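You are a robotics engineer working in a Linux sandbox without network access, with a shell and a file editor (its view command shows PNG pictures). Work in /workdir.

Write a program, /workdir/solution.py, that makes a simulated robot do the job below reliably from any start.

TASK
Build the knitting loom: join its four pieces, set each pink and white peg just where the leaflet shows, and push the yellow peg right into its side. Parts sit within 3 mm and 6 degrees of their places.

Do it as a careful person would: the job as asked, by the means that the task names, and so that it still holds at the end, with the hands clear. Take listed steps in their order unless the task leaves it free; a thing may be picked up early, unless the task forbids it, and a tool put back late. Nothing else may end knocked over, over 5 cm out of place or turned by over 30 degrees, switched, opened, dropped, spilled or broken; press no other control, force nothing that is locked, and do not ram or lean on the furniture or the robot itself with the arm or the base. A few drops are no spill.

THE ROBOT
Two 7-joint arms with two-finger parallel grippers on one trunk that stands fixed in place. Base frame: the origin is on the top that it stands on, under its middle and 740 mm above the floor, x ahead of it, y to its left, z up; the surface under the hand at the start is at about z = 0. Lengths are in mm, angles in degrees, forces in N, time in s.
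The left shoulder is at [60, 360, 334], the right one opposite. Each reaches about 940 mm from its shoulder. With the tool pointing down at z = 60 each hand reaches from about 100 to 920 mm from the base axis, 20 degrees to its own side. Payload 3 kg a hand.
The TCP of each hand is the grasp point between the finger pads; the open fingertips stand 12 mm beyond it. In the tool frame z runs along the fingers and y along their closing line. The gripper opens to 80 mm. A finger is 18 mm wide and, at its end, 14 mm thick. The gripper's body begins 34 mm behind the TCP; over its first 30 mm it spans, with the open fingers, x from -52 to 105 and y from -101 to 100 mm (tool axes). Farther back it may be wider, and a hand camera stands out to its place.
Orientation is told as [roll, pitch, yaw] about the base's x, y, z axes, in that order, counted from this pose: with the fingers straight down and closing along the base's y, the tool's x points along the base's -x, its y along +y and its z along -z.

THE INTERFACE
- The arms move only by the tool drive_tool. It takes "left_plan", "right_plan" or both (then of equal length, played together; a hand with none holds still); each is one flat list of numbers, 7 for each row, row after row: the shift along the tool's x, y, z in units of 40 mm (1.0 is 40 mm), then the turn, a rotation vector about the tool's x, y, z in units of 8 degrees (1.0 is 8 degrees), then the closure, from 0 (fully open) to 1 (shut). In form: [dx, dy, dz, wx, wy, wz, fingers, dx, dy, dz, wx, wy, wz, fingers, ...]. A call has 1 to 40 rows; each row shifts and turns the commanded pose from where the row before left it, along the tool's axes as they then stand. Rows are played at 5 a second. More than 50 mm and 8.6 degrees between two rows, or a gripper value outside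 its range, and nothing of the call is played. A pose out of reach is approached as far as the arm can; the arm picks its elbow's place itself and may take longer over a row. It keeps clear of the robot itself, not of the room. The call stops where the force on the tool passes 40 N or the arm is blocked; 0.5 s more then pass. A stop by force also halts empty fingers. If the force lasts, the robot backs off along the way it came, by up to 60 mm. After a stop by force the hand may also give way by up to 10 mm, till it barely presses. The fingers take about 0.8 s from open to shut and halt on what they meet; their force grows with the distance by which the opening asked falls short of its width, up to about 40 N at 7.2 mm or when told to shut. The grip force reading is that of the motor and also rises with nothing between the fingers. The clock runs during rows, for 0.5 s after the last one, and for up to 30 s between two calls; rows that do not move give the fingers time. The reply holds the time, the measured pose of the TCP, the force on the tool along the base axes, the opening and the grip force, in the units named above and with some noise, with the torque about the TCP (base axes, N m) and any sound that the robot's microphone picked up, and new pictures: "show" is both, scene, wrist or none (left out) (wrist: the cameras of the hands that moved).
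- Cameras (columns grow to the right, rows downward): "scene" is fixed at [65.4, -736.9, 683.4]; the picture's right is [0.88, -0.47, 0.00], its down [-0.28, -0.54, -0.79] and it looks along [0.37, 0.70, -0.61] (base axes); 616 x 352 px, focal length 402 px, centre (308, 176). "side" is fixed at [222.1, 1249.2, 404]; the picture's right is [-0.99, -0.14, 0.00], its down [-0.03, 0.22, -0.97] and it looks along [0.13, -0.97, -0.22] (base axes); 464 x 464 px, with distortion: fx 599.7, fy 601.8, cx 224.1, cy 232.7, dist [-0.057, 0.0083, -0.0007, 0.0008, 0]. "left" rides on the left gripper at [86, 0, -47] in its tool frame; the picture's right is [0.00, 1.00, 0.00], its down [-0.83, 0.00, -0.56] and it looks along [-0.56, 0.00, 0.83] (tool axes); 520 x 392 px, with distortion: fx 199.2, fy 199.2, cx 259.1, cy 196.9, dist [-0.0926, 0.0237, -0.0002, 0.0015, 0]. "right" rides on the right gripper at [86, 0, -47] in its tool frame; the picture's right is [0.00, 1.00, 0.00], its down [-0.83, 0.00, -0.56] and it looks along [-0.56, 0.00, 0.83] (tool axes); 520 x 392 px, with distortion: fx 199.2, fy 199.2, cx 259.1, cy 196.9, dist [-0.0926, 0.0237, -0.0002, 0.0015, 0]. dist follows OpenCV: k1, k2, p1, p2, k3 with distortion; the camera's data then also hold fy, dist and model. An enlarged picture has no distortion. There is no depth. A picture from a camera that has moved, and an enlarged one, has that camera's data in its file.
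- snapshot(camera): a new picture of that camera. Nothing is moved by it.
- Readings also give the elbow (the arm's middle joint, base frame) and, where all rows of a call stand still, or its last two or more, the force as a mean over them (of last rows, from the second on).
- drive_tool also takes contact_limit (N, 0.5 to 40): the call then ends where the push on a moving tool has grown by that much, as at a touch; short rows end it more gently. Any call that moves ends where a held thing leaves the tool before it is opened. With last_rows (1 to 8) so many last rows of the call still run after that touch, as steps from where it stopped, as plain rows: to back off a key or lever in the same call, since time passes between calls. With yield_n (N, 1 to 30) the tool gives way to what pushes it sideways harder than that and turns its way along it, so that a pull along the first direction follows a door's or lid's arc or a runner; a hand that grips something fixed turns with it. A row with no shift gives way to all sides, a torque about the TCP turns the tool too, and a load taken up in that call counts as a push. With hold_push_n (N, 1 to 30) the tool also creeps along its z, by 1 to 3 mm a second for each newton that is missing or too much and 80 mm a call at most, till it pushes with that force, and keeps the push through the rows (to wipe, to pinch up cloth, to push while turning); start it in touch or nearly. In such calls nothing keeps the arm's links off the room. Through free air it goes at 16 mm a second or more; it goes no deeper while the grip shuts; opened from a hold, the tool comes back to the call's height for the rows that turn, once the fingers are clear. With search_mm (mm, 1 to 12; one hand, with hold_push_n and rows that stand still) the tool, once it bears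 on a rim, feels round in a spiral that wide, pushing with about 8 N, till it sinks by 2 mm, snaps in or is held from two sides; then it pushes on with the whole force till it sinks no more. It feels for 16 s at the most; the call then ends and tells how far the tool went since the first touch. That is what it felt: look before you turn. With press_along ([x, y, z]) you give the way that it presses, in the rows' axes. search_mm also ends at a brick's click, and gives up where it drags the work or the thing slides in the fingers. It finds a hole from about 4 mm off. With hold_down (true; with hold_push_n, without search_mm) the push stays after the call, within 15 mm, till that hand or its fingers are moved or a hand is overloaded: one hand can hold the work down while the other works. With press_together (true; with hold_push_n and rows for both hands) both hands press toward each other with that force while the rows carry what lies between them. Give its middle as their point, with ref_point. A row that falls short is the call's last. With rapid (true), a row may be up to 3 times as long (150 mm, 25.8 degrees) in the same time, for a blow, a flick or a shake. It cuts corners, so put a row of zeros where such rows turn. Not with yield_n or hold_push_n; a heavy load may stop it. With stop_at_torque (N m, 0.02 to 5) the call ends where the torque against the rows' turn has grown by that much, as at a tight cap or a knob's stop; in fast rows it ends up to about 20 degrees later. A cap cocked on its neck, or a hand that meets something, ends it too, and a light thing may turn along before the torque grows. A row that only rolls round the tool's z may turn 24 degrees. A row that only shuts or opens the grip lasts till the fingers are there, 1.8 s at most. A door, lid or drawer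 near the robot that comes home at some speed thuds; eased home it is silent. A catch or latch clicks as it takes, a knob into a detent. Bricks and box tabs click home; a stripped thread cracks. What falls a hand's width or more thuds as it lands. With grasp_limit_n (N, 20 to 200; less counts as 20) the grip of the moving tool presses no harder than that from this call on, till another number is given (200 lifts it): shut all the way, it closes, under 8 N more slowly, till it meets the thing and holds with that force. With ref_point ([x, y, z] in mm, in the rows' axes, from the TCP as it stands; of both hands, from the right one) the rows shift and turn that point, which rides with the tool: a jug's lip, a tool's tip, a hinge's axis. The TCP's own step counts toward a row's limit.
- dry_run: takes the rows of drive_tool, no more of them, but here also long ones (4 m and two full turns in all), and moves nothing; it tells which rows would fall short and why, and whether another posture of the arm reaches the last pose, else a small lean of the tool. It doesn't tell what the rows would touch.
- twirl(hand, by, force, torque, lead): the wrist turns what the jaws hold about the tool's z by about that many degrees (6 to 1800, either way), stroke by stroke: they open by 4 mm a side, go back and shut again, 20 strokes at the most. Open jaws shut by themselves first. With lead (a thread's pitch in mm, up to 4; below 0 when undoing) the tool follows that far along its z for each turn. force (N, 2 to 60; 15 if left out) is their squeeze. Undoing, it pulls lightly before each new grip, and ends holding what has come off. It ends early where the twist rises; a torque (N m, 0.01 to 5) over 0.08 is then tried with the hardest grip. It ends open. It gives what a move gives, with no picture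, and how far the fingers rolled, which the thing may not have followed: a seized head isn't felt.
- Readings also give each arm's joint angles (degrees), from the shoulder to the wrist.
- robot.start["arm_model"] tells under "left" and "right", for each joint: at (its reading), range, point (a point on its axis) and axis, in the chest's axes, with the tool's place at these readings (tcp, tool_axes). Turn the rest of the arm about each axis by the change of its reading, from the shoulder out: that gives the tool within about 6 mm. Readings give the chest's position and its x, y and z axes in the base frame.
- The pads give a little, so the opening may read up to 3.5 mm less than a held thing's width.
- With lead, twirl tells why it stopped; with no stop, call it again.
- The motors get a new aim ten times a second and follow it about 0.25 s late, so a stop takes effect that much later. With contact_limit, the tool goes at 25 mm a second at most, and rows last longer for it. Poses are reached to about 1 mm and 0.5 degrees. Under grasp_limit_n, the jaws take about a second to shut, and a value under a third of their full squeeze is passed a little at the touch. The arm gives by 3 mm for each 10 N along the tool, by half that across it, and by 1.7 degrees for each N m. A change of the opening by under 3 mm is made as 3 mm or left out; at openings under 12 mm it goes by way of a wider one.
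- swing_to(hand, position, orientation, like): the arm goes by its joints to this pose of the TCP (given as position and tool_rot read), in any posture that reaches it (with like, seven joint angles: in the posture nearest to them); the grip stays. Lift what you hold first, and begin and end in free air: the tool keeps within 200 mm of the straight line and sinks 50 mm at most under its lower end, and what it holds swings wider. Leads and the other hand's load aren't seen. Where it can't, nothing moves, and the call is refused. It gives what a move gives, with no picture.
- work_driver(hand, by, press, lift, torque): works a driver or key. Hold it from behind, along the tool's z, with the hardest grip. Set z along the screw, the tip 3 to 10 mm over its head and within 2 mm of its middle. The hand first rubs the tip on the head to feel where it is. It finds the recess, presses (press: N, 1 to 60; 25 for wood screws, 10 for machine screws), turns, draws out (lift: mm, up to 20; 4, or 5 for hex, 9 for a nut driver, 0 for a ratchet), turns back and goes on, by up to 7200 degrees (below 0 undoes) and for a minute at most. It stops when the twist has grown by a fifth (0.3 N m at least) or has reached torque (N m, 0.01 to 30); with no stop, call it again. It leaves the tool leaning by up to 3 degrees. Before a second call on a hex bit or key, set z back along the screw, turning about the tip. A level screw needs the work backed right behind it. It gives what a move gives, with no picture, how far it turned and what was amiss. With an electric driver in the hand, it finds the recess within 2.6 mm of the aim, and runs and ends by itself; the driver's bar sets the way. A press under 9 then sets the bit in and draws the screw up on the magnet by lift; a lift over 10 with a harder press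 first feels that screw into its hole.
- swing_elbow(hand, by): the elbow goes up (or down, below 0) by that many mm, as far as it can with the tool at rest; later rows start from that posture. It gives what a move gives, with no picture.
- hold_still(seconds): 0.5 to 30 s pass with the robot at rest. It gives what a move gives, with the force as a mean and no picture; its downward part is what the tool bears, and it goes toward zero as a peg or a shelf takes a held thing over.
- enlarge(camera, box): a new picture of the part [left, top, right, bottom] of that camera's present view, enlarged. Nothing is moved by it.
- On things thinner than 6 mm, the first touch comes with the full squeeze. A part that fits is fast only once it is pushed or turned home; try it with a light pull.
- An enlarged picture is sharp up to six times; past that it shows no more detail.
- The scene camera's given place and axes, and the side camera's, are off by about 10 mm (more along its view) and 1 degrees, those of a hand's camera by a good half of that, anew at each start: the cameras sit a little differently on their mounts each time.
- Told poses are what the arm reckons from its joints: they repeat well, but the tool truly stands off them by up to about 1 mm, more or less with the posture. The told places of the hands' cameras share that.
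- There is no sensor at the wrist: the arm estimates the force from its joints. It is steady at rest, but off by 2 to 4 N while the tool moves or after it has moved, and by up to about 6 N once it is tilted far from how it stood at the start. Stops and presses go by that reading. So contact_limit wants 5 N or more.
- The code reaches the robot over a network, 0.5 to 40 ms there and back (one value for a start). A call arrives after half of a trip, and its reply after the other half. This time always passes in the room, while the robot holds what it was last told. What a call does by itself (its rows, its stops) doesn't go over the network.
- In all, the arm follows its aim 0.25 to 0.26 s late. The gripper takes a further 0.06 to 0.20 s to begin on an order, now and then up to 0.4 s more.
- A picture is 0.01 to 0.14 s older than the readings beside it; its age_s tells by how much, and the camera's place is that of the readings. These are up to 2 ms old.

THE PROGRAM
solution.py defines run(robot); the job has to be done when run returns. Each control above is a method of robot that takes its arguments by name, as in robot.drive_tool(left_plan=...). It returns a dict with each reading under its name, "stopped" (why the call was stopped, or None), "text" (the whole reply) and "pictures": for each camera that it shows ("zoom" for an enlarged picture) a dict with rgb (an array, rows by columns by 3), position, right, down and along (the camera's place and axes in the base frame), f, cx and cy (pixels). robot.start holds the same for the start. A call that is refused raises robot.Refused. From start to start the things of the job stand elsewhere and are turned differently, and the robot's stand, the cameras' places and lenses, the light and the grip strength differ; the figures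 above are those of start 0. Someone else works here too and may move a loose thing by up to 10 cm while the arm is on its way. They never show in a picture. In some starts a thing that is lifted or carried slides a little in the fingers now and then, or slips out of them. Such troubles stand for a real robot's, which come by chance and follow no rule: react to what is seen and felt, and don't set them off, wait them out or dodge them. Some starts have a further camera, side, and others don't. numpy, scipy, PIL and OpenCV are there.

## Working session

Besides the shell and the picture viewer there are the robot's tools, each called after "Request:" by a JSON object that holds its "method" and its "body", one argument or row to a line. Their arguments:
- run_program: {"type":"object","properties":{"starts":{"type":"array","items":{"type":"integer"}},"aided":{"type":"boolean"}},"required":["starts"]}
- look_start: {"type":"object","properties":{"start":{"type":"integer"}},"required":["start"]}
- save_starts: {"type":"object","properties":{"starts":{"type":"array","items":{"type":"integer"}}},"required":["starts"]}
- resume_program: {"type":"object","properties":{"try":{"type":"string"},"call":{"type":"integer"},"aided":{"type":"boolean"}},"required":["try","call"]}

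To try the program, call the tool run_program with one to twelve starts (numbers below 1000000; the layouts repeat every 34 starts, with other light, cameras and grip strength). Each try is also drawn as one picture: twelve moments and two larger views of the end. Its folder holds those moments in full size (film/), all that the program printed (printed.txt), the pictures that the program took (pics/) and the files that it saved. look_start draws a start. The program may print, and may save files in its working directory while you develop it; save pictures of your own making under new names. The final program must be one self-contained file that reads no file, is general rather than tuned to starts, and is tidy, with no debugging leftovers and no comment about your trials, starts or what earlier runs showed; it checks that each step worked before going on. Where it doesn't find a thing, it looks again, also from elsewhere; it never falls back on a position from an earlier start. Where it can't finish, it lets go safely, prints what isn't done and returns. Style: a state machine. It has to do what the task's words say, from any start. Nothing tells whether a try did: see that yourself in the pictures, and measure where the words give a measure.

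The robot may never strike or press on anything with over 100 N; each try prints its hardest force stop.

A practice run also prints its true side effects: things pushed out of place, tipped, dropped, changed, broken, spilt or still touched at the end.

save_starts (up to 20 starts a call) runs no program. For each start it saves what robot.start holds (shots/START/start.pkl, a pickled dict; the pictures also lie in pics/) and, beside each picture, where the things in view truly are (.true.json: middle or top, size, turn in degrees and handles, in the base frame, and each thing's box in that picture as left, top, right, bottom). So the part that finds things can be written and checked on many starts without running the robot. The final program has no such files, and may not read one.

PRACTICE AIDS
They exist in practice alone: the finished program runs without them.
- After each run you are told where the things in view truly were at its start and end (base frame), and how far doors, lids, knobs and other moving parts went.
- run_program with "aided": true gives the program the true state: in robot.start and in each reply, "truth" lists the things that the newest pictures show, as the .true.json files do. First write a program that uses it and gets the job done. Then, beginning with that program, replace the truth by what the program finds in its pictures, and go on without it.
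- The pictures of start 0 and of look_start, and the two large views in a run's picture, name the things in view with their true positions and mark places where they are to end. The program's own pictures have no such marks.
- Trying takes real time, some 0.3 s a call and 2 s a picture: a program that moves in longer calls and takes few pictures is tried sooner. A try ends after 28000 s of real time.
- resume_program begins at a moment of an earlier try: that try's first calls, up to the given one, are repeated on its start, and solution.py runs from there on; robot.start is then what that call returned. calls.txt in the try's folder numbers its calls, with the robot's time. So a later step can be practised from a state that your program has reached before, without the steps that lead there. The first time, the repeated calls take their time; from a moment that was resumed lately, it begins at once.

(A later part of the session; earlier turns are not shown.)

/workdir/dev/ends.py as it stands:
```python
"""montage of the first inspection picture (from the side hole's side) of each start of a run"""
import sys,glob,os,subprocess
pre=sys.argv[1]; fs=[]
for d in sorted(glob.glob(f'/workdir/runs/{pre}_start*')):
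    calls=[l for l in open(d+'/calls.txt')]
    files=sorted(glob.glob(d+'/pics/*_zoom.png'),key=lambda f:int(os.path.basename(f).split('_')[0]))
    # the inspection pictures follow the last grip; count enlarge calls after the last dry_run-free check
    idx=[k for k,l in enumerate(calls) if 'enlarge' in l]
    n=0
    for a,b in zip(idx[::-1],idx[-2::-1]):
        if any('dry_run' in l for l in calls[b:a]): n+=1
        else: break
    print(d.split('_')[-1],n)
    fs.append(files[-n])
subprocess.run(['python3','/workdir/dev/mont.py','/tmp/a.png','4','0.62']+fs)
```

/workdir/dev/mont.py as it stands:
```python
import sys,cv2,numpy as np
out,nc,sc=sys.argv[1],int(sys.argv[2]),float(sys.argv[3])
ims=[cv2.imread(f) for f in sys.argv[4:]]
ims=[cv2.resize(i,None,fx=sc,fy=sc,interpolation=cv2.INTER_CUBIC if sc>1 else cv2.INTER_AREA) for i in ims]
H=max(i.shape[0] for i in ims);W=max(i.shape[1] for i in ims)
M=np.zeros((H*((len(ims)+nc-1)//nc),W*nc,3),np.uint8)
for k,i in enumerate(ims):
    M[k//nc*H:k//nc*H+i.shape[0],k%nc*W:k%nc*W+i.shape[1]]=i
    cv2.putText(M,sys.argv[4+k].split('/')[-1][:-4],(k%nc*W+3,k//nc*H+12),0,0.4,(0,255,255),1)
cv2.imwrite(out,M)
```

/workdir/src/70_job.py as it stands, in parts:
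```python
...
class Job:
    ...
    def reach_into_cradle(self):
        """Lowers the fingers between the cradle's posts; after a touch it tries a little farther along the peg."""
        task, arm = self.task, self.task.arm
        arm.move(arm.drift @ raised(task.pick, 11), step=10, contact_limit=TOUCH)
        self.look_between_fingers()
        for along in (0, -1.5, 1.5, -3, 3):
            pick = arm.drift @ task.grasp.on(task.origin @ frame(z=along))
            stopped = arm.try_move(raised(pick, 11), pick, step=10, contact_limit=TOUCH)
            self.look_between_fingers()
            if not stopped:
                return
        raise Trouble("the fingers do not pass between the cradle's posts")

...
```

```bash
cd /workdir && cut -c1-250 runs/080_start240/log.txt | grep -v "fit .* G " | sed '/INSPECT/,$d' | head -60
```

```text
CHOOSE call 567 clock 732.5 real 0
  task yellow peg [ 536. -416.   15.] -> yellow peg [ 337. -115.   11.] right cost 6.77 pick [ -5. 450.  23. 153.  -2.  -8.] put [ 40. 400.  18. -14.  -0.  -0.]
FETCH call 568 clock 732.5 real 1
      fit 571 T yellow r 6 q 0.98 n 140 [-0.82  0.08 -1.  ] [-0.34 -0.49 -0.06]
      fit 571 T yellow r 6 q 0.58 n 136 [-0.83  0.04  0.67] [ 0.16  0.26 -0.12]
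      fit 571 T yellow r 6 q 0.98 n 140 [-0.82  0.08 -1.  ] [-0.34 -0.49 -0.06]
      fit 574 T yellow r 3 q 0.74 n 121 [ 0.08 -0.02  0.05] [-0.21 -0.31 -0.04]
    ! 575 drive_tool stopped in row 3 (right hand): the force on the tool passed its limit at 40 N (the reading  [([508.0, -399.9, 30.0], [0.7, 1.2, -0.4])]
      fit 576 T yellow r 3 q 0.82 n 119 [0.1  0.07 0.54] [-0.12 -0.16 -0.03]
    ! 577 drive_tool stopped in row 3 (right hand): the force on the tool changed by as much as was asked; the   [([509.0, -400.8, 29.8], [0.4, 0.4, 0.7])]
      fit 578 T yellow r 3 q 0.83 n 119 [ 1.09 -0.23  0.33] [-0.15 -0.2   0.06]
    ! 579 drive_tool stopped in row 3 (right hand): the force on the tool changed by as much as was asked; the   [([508.3, -399.7, 30.0], [0.0, 0.8, 1.2])]
      fit 580 T yellow r 3 q 0.93 n 120 [ 0.85 -0.44  0.32] [-0.16 -0.19 -0.09]
      fit 582 T yellow r 3 q 0.96 n 113 [ 0.71 -0.31  0.37] [-0.08 -0.14  0.09]
CARRY call 583 clock 747.5 real 15
AIM call 584 clock 754.9 real 21
      fit 585 T yellow r 2 q 1.0 n 56 [-0.38  0.11  0.13] [ 0.01 -0.24  0.24]
ENTER call 585 clock 754.9 real 22
      fit 587 T yellow r 2 q 1.0 n 33 [-0.62  0.09 -0.01] [0.03 0.97 0.35]
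    meas [-0.63  0.89 17.86  0.66  1.26 -0.37] F [-1.   1.6 -1.2] w 10.7
      fit 589 T yellow r 2 q 0.97 n 31 [-0.5   0.   -0.09] [0.01 1.1  0.23]
    meas [-0.28 -0.   17.15  0.14  0.56  0.32] F [-1.3  0.6 -1.6] w 10.7
      fit 591 T yellow r 2 q 0.48 n 12 [-0.06  0.01  0.  ] [ 0.01  0.06 -0.01]
    meas [-0.73 -0.01  9.51  0.66  0.54  0.26] F [-0.2  1.1  2.8] w 10.7
SEAT call 591 clock 761.1 real 32
      fit 592 T yellow r 2 q 0.6 n 15 [ 0.24  0.02 -0.09] [0.01 0.42 0.37]
    meas [-0.74  0.02  9.54  0.62  0.58  0.24] F [-0.2  1.1  2.8] w 10.7
      fit 594 T yellow r 2 q 0.48 n 12 [-0.14 -0.12 -0.02] [-0.01  0.04  0.05]
    meas [-0.7   0.03  0.37  0.73  0.67  0.26] F [1.4 1.8 3. ] w 10.7
RELEASE call 594 clock 764.1 real 40
      fit 596 T yellow r 3 q 0.94 n 51 [-0.06  0.14  2.26] [ 0.32 -1.54  0.15]
      fit 596 T yellow r 3 q 0.09 n 32 [ 0.4  -0.55  0.76] [ 0.04  0.97 -0.52]
      fit 596 T yellow r 3 q 0.06 n 36 [-0.13  0.21 -0.25] [-0.01 -0.32  0.15]
CHECK call 597 clock 766.8 real 44
      fit 598 T yellow r 6 q 1.0 n 80 [ 0.17 -0.28 -0.27] [ 0.66  0.71 -0.  ]
  seated yellow peg misfit 0.37 [-0.15  0.02 -0.27]
CHOOSE call 598 clock 766.8 real 44
```

```bash
cd /workdir && sed -i 's/stopped = arm.try_move(raised(pick, 11), pick, step=10, contact_limit=TOUCH)/stopped = arm.try_move(raised(pick, 11), pick, step=2.5, contact_limit=TOUCH)/' src/70_job.py && bash dev/build.sh && awk 'length>120' solution.py; diff /tmp/solution_074.py solution.py; cp solution.py /tmp/solution_081.py
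```

```text
2228,2232c2228,2231
<         for height in (11, 0) if task.grasp in CRADLE_GRASPS else (0,):
<             arm.move(arm.drift @ raised(task.pick, height), step=10, contact_limit=TOUCH)
<             task.origin = self.refit(task.thing, arm.look(task.thing.bounds), 3, least=POOR)
<         if apart(arm.pose, arm.drift @ task.pick) > 0.7:
<             arm.move(arm.drift @ task.pick, step=3)
---
>         if task.grasp in CRADLE_GRASPS:
>             self.reach_into_cradle()
>         else:
>             self.reach_down()
2241a2241,2264
> 
>     def reach_down(self):
>         task, arm = self.task, self.task.arm
>         arm.move(arm.drift @ task.pick, step=10, contact_limit=TOUCH)
>         self.look_between_fingers()
>         if apart(arm.pose, arm.drift @ task.pick) > 0.7:
>             arm.move(arm.drift @ task.pick, step=3)
> 
>     def reach_into_cradle(self):
>         """Lowers the fingers between the cradle's posts; after a touch it tries a little farther along the peg."""
>         task, arm = self.task, self.task.arm
>         arm.move(arm.drift @ raised(task.pick, 11), step=10, contact_limit=TOUCH)
>         self.look_between_fingers()
>         for along in (0, -1.5, 1.5, -3, 3):
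>             pick = arm.drift @ task.grasp.on(task.origin @ frame(z=along))
>             stopped = arm.try_move(raised(pick, 11), pick, step=2.5, contact_limit=TOUCH)
>             self.look_between_fingers()
>             if not stopped:
>                 return
>         raise Trouble("the fingers do not pass between the cradle's posts")
> 
>     def look_between_fingers(self):
>         task = self.task
>         task.origin = self.refit(task.thing, task.arm.look(task.thing.bounds), 3, least=POOR)
```

Request:
{"method": "run_program", "body": {
  "starts": [254,255,256,257,258,259,260,261]
}}

```text
start 254: the program ran to its end; ended at 745 s after 582 calls; force stops 0; side effects: none; picture: runs/081_start254/film.png
truly, at the start (base frame, mm): knitting loom bar middle [304.0, -456.0, 11.0], turned 144.0 degrees; knitting loom bar middle [394.0, -272.0, 11.0], turned -170.0 degrees; knitting loom bend middle [203.0, -250.0, 11.0], turned -90.0 degrees; knitting loom bend middle [152.0, -483.0, 11.0], turned 86.0 degrees; loom peg middle [127.0, 27.0, 26.0], turned 14.0 degrees; loom peg middle [190.0, -82.0, 36.0], turned -113.0 degrees; loom peg middle [462.0, -71.0, 26.0], turned 67.0 degrees; loom peg middle [230.0, -100.0, 36.0], turned -113.0 degrees; loom peg middle [288.0, -77.0, 36.0], turned -113.0 degrees; loom peg middle [271.0, -117.0, 36.0], turned -113.0 degrees; loom peg middle [387.0, -96.0, 26.0], turned 140.0 degrees; loom peg middle [216.0, -574.0, 26.0], turned 112.0 degrees; loom peg middle [125.0, -670.0, 26.0], turned 58.0 degrees; loom peg middle [326.0, -602.0, 36.0], turned -80.0 degrees; loom peg middle [194.0, -661.0, 26.0], turned 77.0 degrees; loom peg middle [369.0, -594.0, 36.0], turned -80.0 degrees
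truly, at the end (base frame, mm): knitting loom bar middle [379.0, 103.0, 11.0], turned -14.0 degrees; knitting loom bar middle [404.0, 199.0, 11.0], turned -14.0 degrees; knitting loom bend middle [304.0, 173.0, 11.0], turned 166.0 degrees; knitting loom bend middle [478.0, 129.0, 11.0], turned -15.0 degrees; loom peg middle [328.0, 214.0, 34.0], turned 35.0 degrees; loom peg middle [415.0, 94.0, 34.0], turned -98.0 degrees; loom peg middle [342.0, 112.0, 34.0], turned 91.0 degrees; loom peg middle [286.0, 157.0, 34.0], turned -106.0 degrees; loom peg middle [404.0, 199.0, 34.0], turned -103.0 degrees; loom peg middle [477.0, 177.0, 34.0], turned -102.0 degrees; loom peg middle [486.0, 108.0, 34.0], turned -171.0 degrees; loom peg middle [295.0, 195.0, 34.0], turned -170.0 degrees; loom peg middle [306.0, 125.0, 34.0], turned -135.0 degrees; loom peg middle [441.0, 190.0, 34.0], turned 51.0 degrees; loom peg middle [496.0, 145.0, 34.0], turned -134.0 degrees; loom peg middle [367.0, 208.0, 34.0], turned 96.0 degrees
The loom is built.

start 255: the program ran to its end; ended at 918 s after 691 calls; force stops 0; side effects: none; picture: runs/081_start255/film.png
truly, at the start (base frame, mm): knitting loom bar middle [149.0, 201.0, 11.0], turned 82.0 degrees; knitting loom bar middle [506.0, 309.0, 11.0], turned 151.0 degrees; knitting loom bend middle [158.0, -6.0, 11.0], turned -113.0 degrees; knitting loom bend middle [282.0, -145.0, 11.0], turned 108.0 degrees; loom peg middle [371.0, 403.0, 26.0], turned -178.0 degrees; loom peg middle [269.0, 268.0, 36.0], turned -90.0 degrees; loom peg middle [313.0, 312.0, 36.0], turned -90.0 degrees; loom peg middle [313.0, 268.0, 36.0], turned -90.0 degrees; loom peg middle [357.0, 312.0, 36.0], turned -90.0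 degrees; loom peg middle [424.0, 168.0, 26.0], turned -24.0 degrees; loom peg middle [401.0, 312.0, 36.0], turned -90.0 degrees; loom peg middle [191.0, -233.0, 26.0], turned -117.0 degrees; loom peg middle [276.0, -235.0, 26.0], turned -62.0 degrees; loom peg middle [416.0, -221.0, 26.0], turned 160.0 degrees; loom peg middle [309.0, -390.0, 26.0], turned -90.0 degrees; loom peg middle [482.0, -183.0, 26.0], turned -122.0 degrees
truly, at the end (base frame, mm): knitting loom bar middle [320.0, 27.0, 11.0], turned 90.0 degrees; knitting loom bar middle [220.0, 27.0, 11.0], turned 90.0 degrees; knitting loom bend middle [270.0, 117.0, 11.0], turned 89.0 degrees; knitting loom bend middle [270.0, -63.0, 11.0], turned -90.0 degrees; loom peg middle [220.0, 27.0, 34.0], turned 75.0 degrees; loom peg middle [289.0, 130.0, 34.0], turned 122.0 degrees; loom peg middle [224.0, 104.0, 34.0], turned -106.0 degrees; loom peg middle [320.0, -11.0, 34.0], turned 124.0 degrees; loom peg middle [224.0, -50.0, 34.0], turned -138.0 degrees; loom peg middle [290.0, -76.0, 34.0], turned -54.0 degrees; loom peg middle [320.0, 65.0, 34.0], turned -123.0 degrees; loom peg middle [220.0, 65.0, 34.0], turned 152.0 degrees; loom peg middle [316.0, 103.0, 34.0], turned -39.0 degrees; loom peg middle [317.0, -49.0, 34.0], turned -171.0 degrees; loom peg middle [251.0, 131.0, 34.0], turned -162.0 degrees; loom peg middle [220.0, -10.0, 34.0], turned -39.0 degrees
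CARRY: the right hand did not arrive: stopped in row 4 (right hand): the held thing left the tool; the commanded pose is now the measured one
The loom is built.

start 256: the program ran to its end; ended at 877 s after 649 calls; force stops 0; side effects: none; picture: runs/081_start256/film.png
truly, at the start (base frame, mm): knitting loom bar middle [296.0, -262.0, 11.0], turned -140.0 degrees; knitting loom bar middle [426.0, -333.0, 11.0], turned -89.0 degrees; knitting loom bend middle [174.0, -126.0, 11.0], turned -10.0 degrees; knitting loom bend middle [303.0, -485.0, 11.0], turned 80.0 degrees; loom peg middle [301.0, -127.0, 26.0], turned 7.0 degrees; loom peg middle [273.0, -175.0, 26.0], turned -54.0 degrees; loom peg middle [289.0, 65.0, 36.0], turned -99.0 degrees; loom peg middle [283.0, 21.0, 36.0], turned -99.0 degrees; loom peg middle [333.0, 58.0, 36.0], turned -99.0 degrees; loom peg middle [389.0, -46.0, 26.0], turned -87.0 degrees; loom peg middle [376.0, 52.0, 36.0], turned -99.0 degrees; loom peg middle [196.0, -462.0, 26.0], turned -144.0 degrees; loom peg middle [164.0, -686.0, 36.0], turned -101.0 degrees; loom peg middle [167.0, -573.0, 26.0], turned 46.0 degrees; loom peg middle [207.0, -694.0, 36.0], turned -101.0 degrees; loom peg middle [365.0, -578.0, 26.0], turned 18.0 degrees
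truly, at the end (base frame, mm): knitting loom bar middle [457.0, 242.0, 11.0], turned 134.0 degrees; knitting loom bar middle [383.0, 174.0, 11.0], turned 134.0 degrees; knitting loom bend middle [481.0, 142.0, 11.0], turned -47.0 degrees; knitting loom bend middle [358.0, 273.0, 11.0], turned 132.0 degrees; loom peg middle [430.0, 269.0, 34.0], turned 23.0 degrees; loom peg middle [438.0, 121.0, 34.0], turned -15.0 degrees; loom peg middle [333.0, 233.0, 34.0], turned -145.0 degrees; loom peg middle [483.0, 214.0, 34.0], turned -58.0 degrees; loom peg middle [363.0, 296.0, 34.0], turned -97.0 degrees; loom peg middle [383.0, 174.0, 34.0], turned -73.0 degrees; loom peg middle [504.0, 145.0, 34.0], turned -109.0 degrees; loom peg middle [335.0, 271.0, 34.0], turned 91.0 degrees; loom peg middle [506.0, 184.0, 34.0], turned 61.0 degrees; loom peg middle [401.0, 294.0, 34.0], turned -124.0 degrees; loom peg middle [477.0, 120.0, 34.0], turned -22.0 degrees; loom peg middle [357.0, 202.0, 34.0], turned 116.0 degrees
The loom is built.

start 257: the program ran to its end; ended at 741 s after 621 calls; force stops 0; side effects: none; picture: runs/081_start257/film.png
truly, at the start (base frame, mm): knitting loom bar middle [277.0, 78.0, 11.0], turned -103.0 degrees; knitting loom bar middle [268.0, -60.0, 11.0], turned 169.0 degrees; knitting loom bend middle [240.0, 235.0, 11.0], turned 139.0 degrees; knitting loom bend middle [401.0, 92.0, 11.0], turned 64.0 degrees; loom peg middle [286.0, 468.0, 26.0], turned 69.0 degrees; loom peg middle [269.0, 368.0, 36.0], turned -90.0 degrees; loom peg middle [313.0, 412.0, 36.0], turned -90.0 degrees; loom peg middle [313.0, 368.0, 36.0], turned -90.0 degrees; loom peg middle [357.0, 412.0, 36.0], turned -90.0 degrees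; loom peg middle [357.0, 294.0, 26.0], turned -129.0 degrees; loom peg middle [552.0, 389.0, 26.0], turned -137.0 degrees; loom peg middle [311.0, -128.0, 26.0], turned 51.0 degrees; loom peg middle [153.0, -222.0, 26.0], turned -165.0 degrees; loom peg middle [313.0, -208.0, 36.0], turned -90.0 degrees; loom peg middle [401.0, -297.0, 26.0], turned -88.0 degrees; loom peg middle [357.0, -208.0, 36.0], turned -90.0 degrees
truly, at the end (base frame, mm): knitting loom bar middle [301.0, 119.0, 11.0], turned -105.0 degrees; knitting loom bar middle [397.0, 92.0, 11.0], turned -105.0 degrees; knitting loom bend middle [372.0, 192.0, 11.0], turned 74.0 degrees; knitting loom bend middle [325.0, 19.0, 11.0], turned -106.0 degrees; loom peg middle [311.0, 156.0, 34.0], turned -87.0 degrees; loom peg middle [291.0, 83.0, 34.0], turned -133.0 degrees; loom peg middle [358.0, 211.0, 34.0], turned -89.0 degrees; loom peg middle [397.0, 92.0, 34.0], turned -78.0 degrees; loom peg middle [303.0, 11.0, 34.0], turned -180.0 degrees; loom peg middle [373.0, 19.0, 34.0], turned -148.0 degrees; loom peg middle [413.0, 167.0, 34.0], turned -167.0 degrees; loom peg middle [387.0, 55.0, 34.0], turned 74.0 degrees; loom peg middle [324.0, 192.0, 34.0], turned 175.0 degrees; loom peg middle [285.0, 45.0, 34.0], turned -29.0 degrees; loom peg middle [301.0, 120.0, 34.0], turned -70.0 degrees; loom peg middle [339.0, 0.0, 34.0], turned 17.0 degrees
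FETCH: the teal bar is not where it was
The loom is built.

start 258: the program ran to its end; ended at 859 s after 654 calls; force stops 0; side effects: none; picture: runs/081_start258/film.png
truly, at the start (base frame, mm): knitting loom bar middle [386.0, -310.0, 11.0], turned -61.0 degrees; knitting loom bar middle [249.0, -455.0, 11.0], turned 22.0 degrees; knitting loom bend middle [177.0, -169.0, 11.0], turned 91.0 degrees; knitting loom bend middle [381.0, -483.0, 11.0], turned -6.0 degrees; loom peg middle [180.0, 12.0, 26.0], turned -85.0 degrees; loom peg middle [222.0, -57.0, 26.0], turned 24.0 degrees; loom peg middle [192.0, 64.0, 26.0], turned 115.0 degrees; loom peg middle [373.0, -161.0, 26.0], turned -105.0 degrees; loom peg middle [369.0, 7.0, 36.0], turned -92.0 degrees; loom peg middle [426.0, -148.0, 26.0], turned -88.0 degrees; loom peg middle [552.0, -70.0, 26.0], turned -51.0 degrees; loom peg middle [121.0, -601.0, 26.0], turned -108.0 degrees; loom peg middle [177.0, -659.0, 26.0], turned -127.0 degrees; loom peg middle [313.0, -608.0, 36.0], turned -90.0 degrees; loom peg middle [313.0, -652.0, 36.0], turned -90.0 degrees; loom peg middle [357.0, -608.0, 36.0], turned -90.0 degrees
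truly, at the end (base frame, mm): knitting loom bar middle [409.0, 164.0, 11.0], turned 45.0 degrees; knitting loom bar middle [339.0, 235.0, 11.0], turned 45.0 degrees; knitting loom bend middle [438.0, 262.0, 11.0], turned 44.0 degrees; knitting loom bend middle [310.0, 135.0, 11.0], turned -135.0 degrees; loom peg middle [382.0, 137.0, 34.0], turned -26.0 degrees; loom peg middle [461.0, 258.0, 34.0], turned 55.0 degrees; loom peg middle [435.0, 190.0, 34.0], turned 146.0 degrees; loom peg middle [396.0, 286.0, 34.0], turned -73.0 degrees; loom peg middle [339.0, 235.0, 34.0], turned -80.0 degrees; loom peg middle [314.0, 112.0, 34.0], turned -54.0 degrees; loom peg middle [287.0, 177.0, 34.0], turned 89.0 degrees; loom peg middle [434.0, 286.0, 34.0], turned 150.0 degrees; loom peg middle [460.0, 220.0, 34.0], turned 6.0 degrees; loom peg middle [352.0, 112.0, 34.0], turned -33.0 degrees; loom peg middle [366.0, 261.0, 34.0], turned 41.0 degrees; loom peg middle [312.0, 208.0, 34.0], turned 28.0 degrees
CARRY: the right hand did not arrive: stopped in row 9 (right hand): the held thing left the tool; the commanded pose is now the measured one
The loom is built.

start 259: the program ran to its end; ended at 760 s after 571 calls; force stops 0; side effects: none; picture: runs/081_start259/film.png
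truly, at the start (base frame, mm): knitting loom bar middle [278.0, -436.0, 11.0], turned -21.0 degrees; knitting loom bar middle [384.0, -346.0, 11.0], turned 5.0 degrees; knitting loom bend middle [229.0, -266.0, 11.0], turned -37.0 degrees; knitting loom bend middle [134.0, -540.0, 11.0], turned -8.0 degrees; loom peg middle [149.0, -34.0, 26.0], turned 158.0 degrees; loom peg middle [206.0, -133.0, 36.0], turned -79.0 degrees; loom peg middle [172.0, 30.0, 26.0], turned -80.0 degrees; loom peg middle [249.0, -124.0, 36.0], turned -79.0 degrees; loom peg middle [283.0, -73.0, 36.0], turned -79.0 degrees; loom peg middle [292.0, -116.0, 36.0], turned -79.0 degrees; loom peg middle [259.0, 17.0, 26.0], turned -136.0 degrees; loom peg middle [220.0, -688.0, 36.0], turned -103.0 degrees; loom peg middle [32.0, -660.0, 26.0], turned 151.0 degrees; loom peg middle [263.0, -697.0, 36.0], turned -103.0 degrees; loom peg middle [253.0, -740.0, 36.0], turned -103.0 degrees; loom peg middle [306.0, -707.0, 36.0], turned -103.0 degrees
truly, at the end (base frame, mm): knitting loom bar middle [346.0, 135.0, 11.0], turned -89.0 degrees; knitting loom bar middle [445.0, 136.0, 11.0], turned 91.0 degrees; knitting loom bend middle [394.0, 226.0, 11.0], turned 91.0 degrees; knitting loom bend middle [396.0, 46.0, 11.0], turned -90.0 degrees; loom peg middle [377.0, 32.0, 34.0], turned 143.0 degrees; loom peg middle [375.0, 239.0, 34.0], turned 3.0 degrees; loom peg middle [445.0, 136.0, 34.0], turned -18.0 degrees; loom peg middle [443.0, 59.0, 34.0], turned -33.0 degrees; loom peg middle [345.0, 173.0, 34.0], turned -42.0 degrees; loom peg middle [441.0, 213.0, 34.0], turned -27.0 degrees; loom peg middle [346.0, 97.0, 34.0], turned -140.0 degrees; loom peg middle [350.0, 59.0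, 34.0], turned 13.0 degrees; loom peg middle [348.0, 212.0, 34.0], turned -85.0 degrees; loom peg middle [445.0, 174.0, 34.0], turned -14.0 degrees; loom peg middle [446.0, 98.0, 34.0], turned 12.0 degrees; loom peg middle [416.0, 32.0, 34.0], turned -40.0 degrees
The loom is built.

start 260: the program ran to its end; ended at 837 s after 626 calls; force stops 0; side effects: none; picture: runs/081_start260/film.png
truly, at the start (base frame, mm): knitting loom bar middle [278.0, -88.0, 11.0], turned -147.0 degrees; knitting loom bar middle [125.0, -3.0, 11.0], turned 105.0 degrees; knitting loom bend middle [75.0, 182.0, 11.0], turned -122.0 degrees; knitting loom bend middle [367.0, 83.0, 11.0], turned 68.0 degrees; loom peg middle [227.0, 292.0, 26.0], turned -132.0 degrees; loom peg middle [303.0, 238.0, 36.0], turned -66.0 degrees; loom peg middle [326.0, 296.0, 36.0], turned -66.0 degrees; loom peg middle [343.0, 255.0, 36.0], turned -66.0 degrees; loom peg middle [366.0, 313.0, 36.0], turned -66.0 degrees; loom peg middle [384.0, 273.0, 36.0], turned -66.0 degrees; loom peg middle [407.0, 331.0, 36.0], turned -66.0 degrees; loom peg middle [173.0, -243.0, 6.0], turned 86.0 degrees; loom peg middle [101.0, -213.0, 26.0], turned 139.0 degrees; loom peg middle [263.0, -258.0, 36.0], turned -90.0 degrees; loom peg middle [161.0, -232.0, 26.0], turned 8.0 degrees; loom peg middle [179.0, -142.0, 26.0], turned 106.0 degrees
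truly, at the end (base frame, mm): knitting loom bar middle [360.0, 559.0, 11.0], turned -93.0 degrees; knitting loom bar middle [460.0, 552.0, 11.0], turned 87.0 degrees; knitting loom bend middle [404.0, 465.0, 11.0], turned -94.0 degrees; knitting loom bend middle [416.0, 645.0, 11.0], turned 86.0 degrees; loom peg middle [461.0, 629.0, 34.0], turned 134.0 degrees; loom peg middle [397.0, 660.0, 34.0], turned -34.0 degrees; loom peg middle [358.0, 521.0, 34.0], turned -53.0 degrees; loom peg middle [363.0, 597.0, 34.0], turned -18.0 degrees; loom peg middle [460.0, 552.0, 34.0], turned -40.0 degrees; loom peg middle [451.0, 475.0, 34.0], turned -69.0 degrees; loom peg middle [384.0, 454.0, 34.0], turned -61.0 degrees; loom peg middle [359.0, 482.0, 34.0], turned 149.0 degrees; loom peg middle [458.0, 514.0, 34.0], turned -154.0 degrees; loom peg middle [422.0, 451.0, 34.0], turned 56.0 degrees; loom peg middle [462.0, 589.0, 34.0], turned 174.0 degrees; loom peg middle [369.0, 634.0, 34.0], turned -106.0 degrees
The loom is built.

start 261: the program ran to its end; ended at 789 s after 613 calls; force stops 0; side effects: none; picture: runs/081_start261/film.png
truly, at the start (base frame, mm): knitting loom bar middle [75.0, -697.0, 11.0], turned -103.0 degrees; knitting loom bar middle [336.0, -477.0, 11.0], turned -68.0 degrees; knitting loom bend middle [87.0, -513.0, 11.0], turned 51.0 degrees; knitting loom bend middle [317.0, -348.0, 11.0], turned 90.0 degrees; loom peg middle [181.0, -130.0, 26.0], turned 112.0 degrees; loom peg middle [121.0, -224.0, 36.0], turned -102.0 degrees; loom peg middle [173.0, -190.0, 36.0], turned -102.0 degrees; loom peg middle [164.0, -233.0, 36.0], turned -102.0 degrees; loom peg middle [216.0, -199.0, 36.0], turned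 -102.0 degrees; loom peg middle [316.0, -178.0, 26.0], turned -154.0 degrees; loom peg middle [259.0, -208.0, 36.0], turned -102.0 degrees; loom peg middle [191.0, -556.0, 26.0], turned -137.0 degrees; loom peg middle [147.0, -753.0, 26.0], turned -85.0 degrees; loom peg middle [274.0, -690.0, 26.0], turned 12.0 degrees; loom peg middle [287.0, -828.0, 36.0], turned -104.0 degrees; loom peg middle [340.0, -796.0, 36.0], turned -104.0 degrees
truly, at the end (base frame, mm): knitting loom bar middle [312.0, 53.0, 11.0], turned -76.0 degrees; knitting loom bar middle [409.0, 76.0, 11.0], turned 104.0 degrees; knitting loom bend middle [339.0, 152.0, 11.0], turned 104.0 degrees; knitting loom bend middle [382.0, -23.0, 11.0], turned -77.0 degrees; loom peg middle [424.0, 1.0, 34.0], turned 140.0 degrees; loom peg middle [321.0, 16.0, 34.0], turned -32.0 degrees; loom peg middle [366.0, -40.0, 34.0], turned -77.0 degrees; loom peg middle [317.0, 160.0, 34.0], turned -140.0 degrees; loom peg middle [303.0, 90.0, 34.0], turned -33.0 degrees; loom peg middle [386.0, 150.0, 34.0], turned -112.0 degrees; loom peg middle [409.0, 76.0, 34.0], turned -74.0 degrees; loom peg middle [354.0, 170.0, 34.0], turned 74.0 degrees; loom peg middle [418.0, 40.0, 34.0], turned 41.0 degrees; loom peg middle [404.0, -32.0, 34.0], turned 105.0 degrees; loom peg middle [312.0, 53.0, 34.0], turned -2.0 degrees; loom peg middle [334.0, -20.0, 34.0], turned 56.0 degrees
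The loom is built.
```

```bash
cd /workdir && cmp solution.py /tmp/solution_081.py && echo same && python3 dev/ends.py 081 && ls -la /tmp/a.png
```

```text
same
start254 2
start255 2
start256 2
start257 2
start258 2
start259 2
start260 2
start261 2
-rw-r--r-- 1 agent agent 903021 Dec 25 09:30 /tmp/a.png
```

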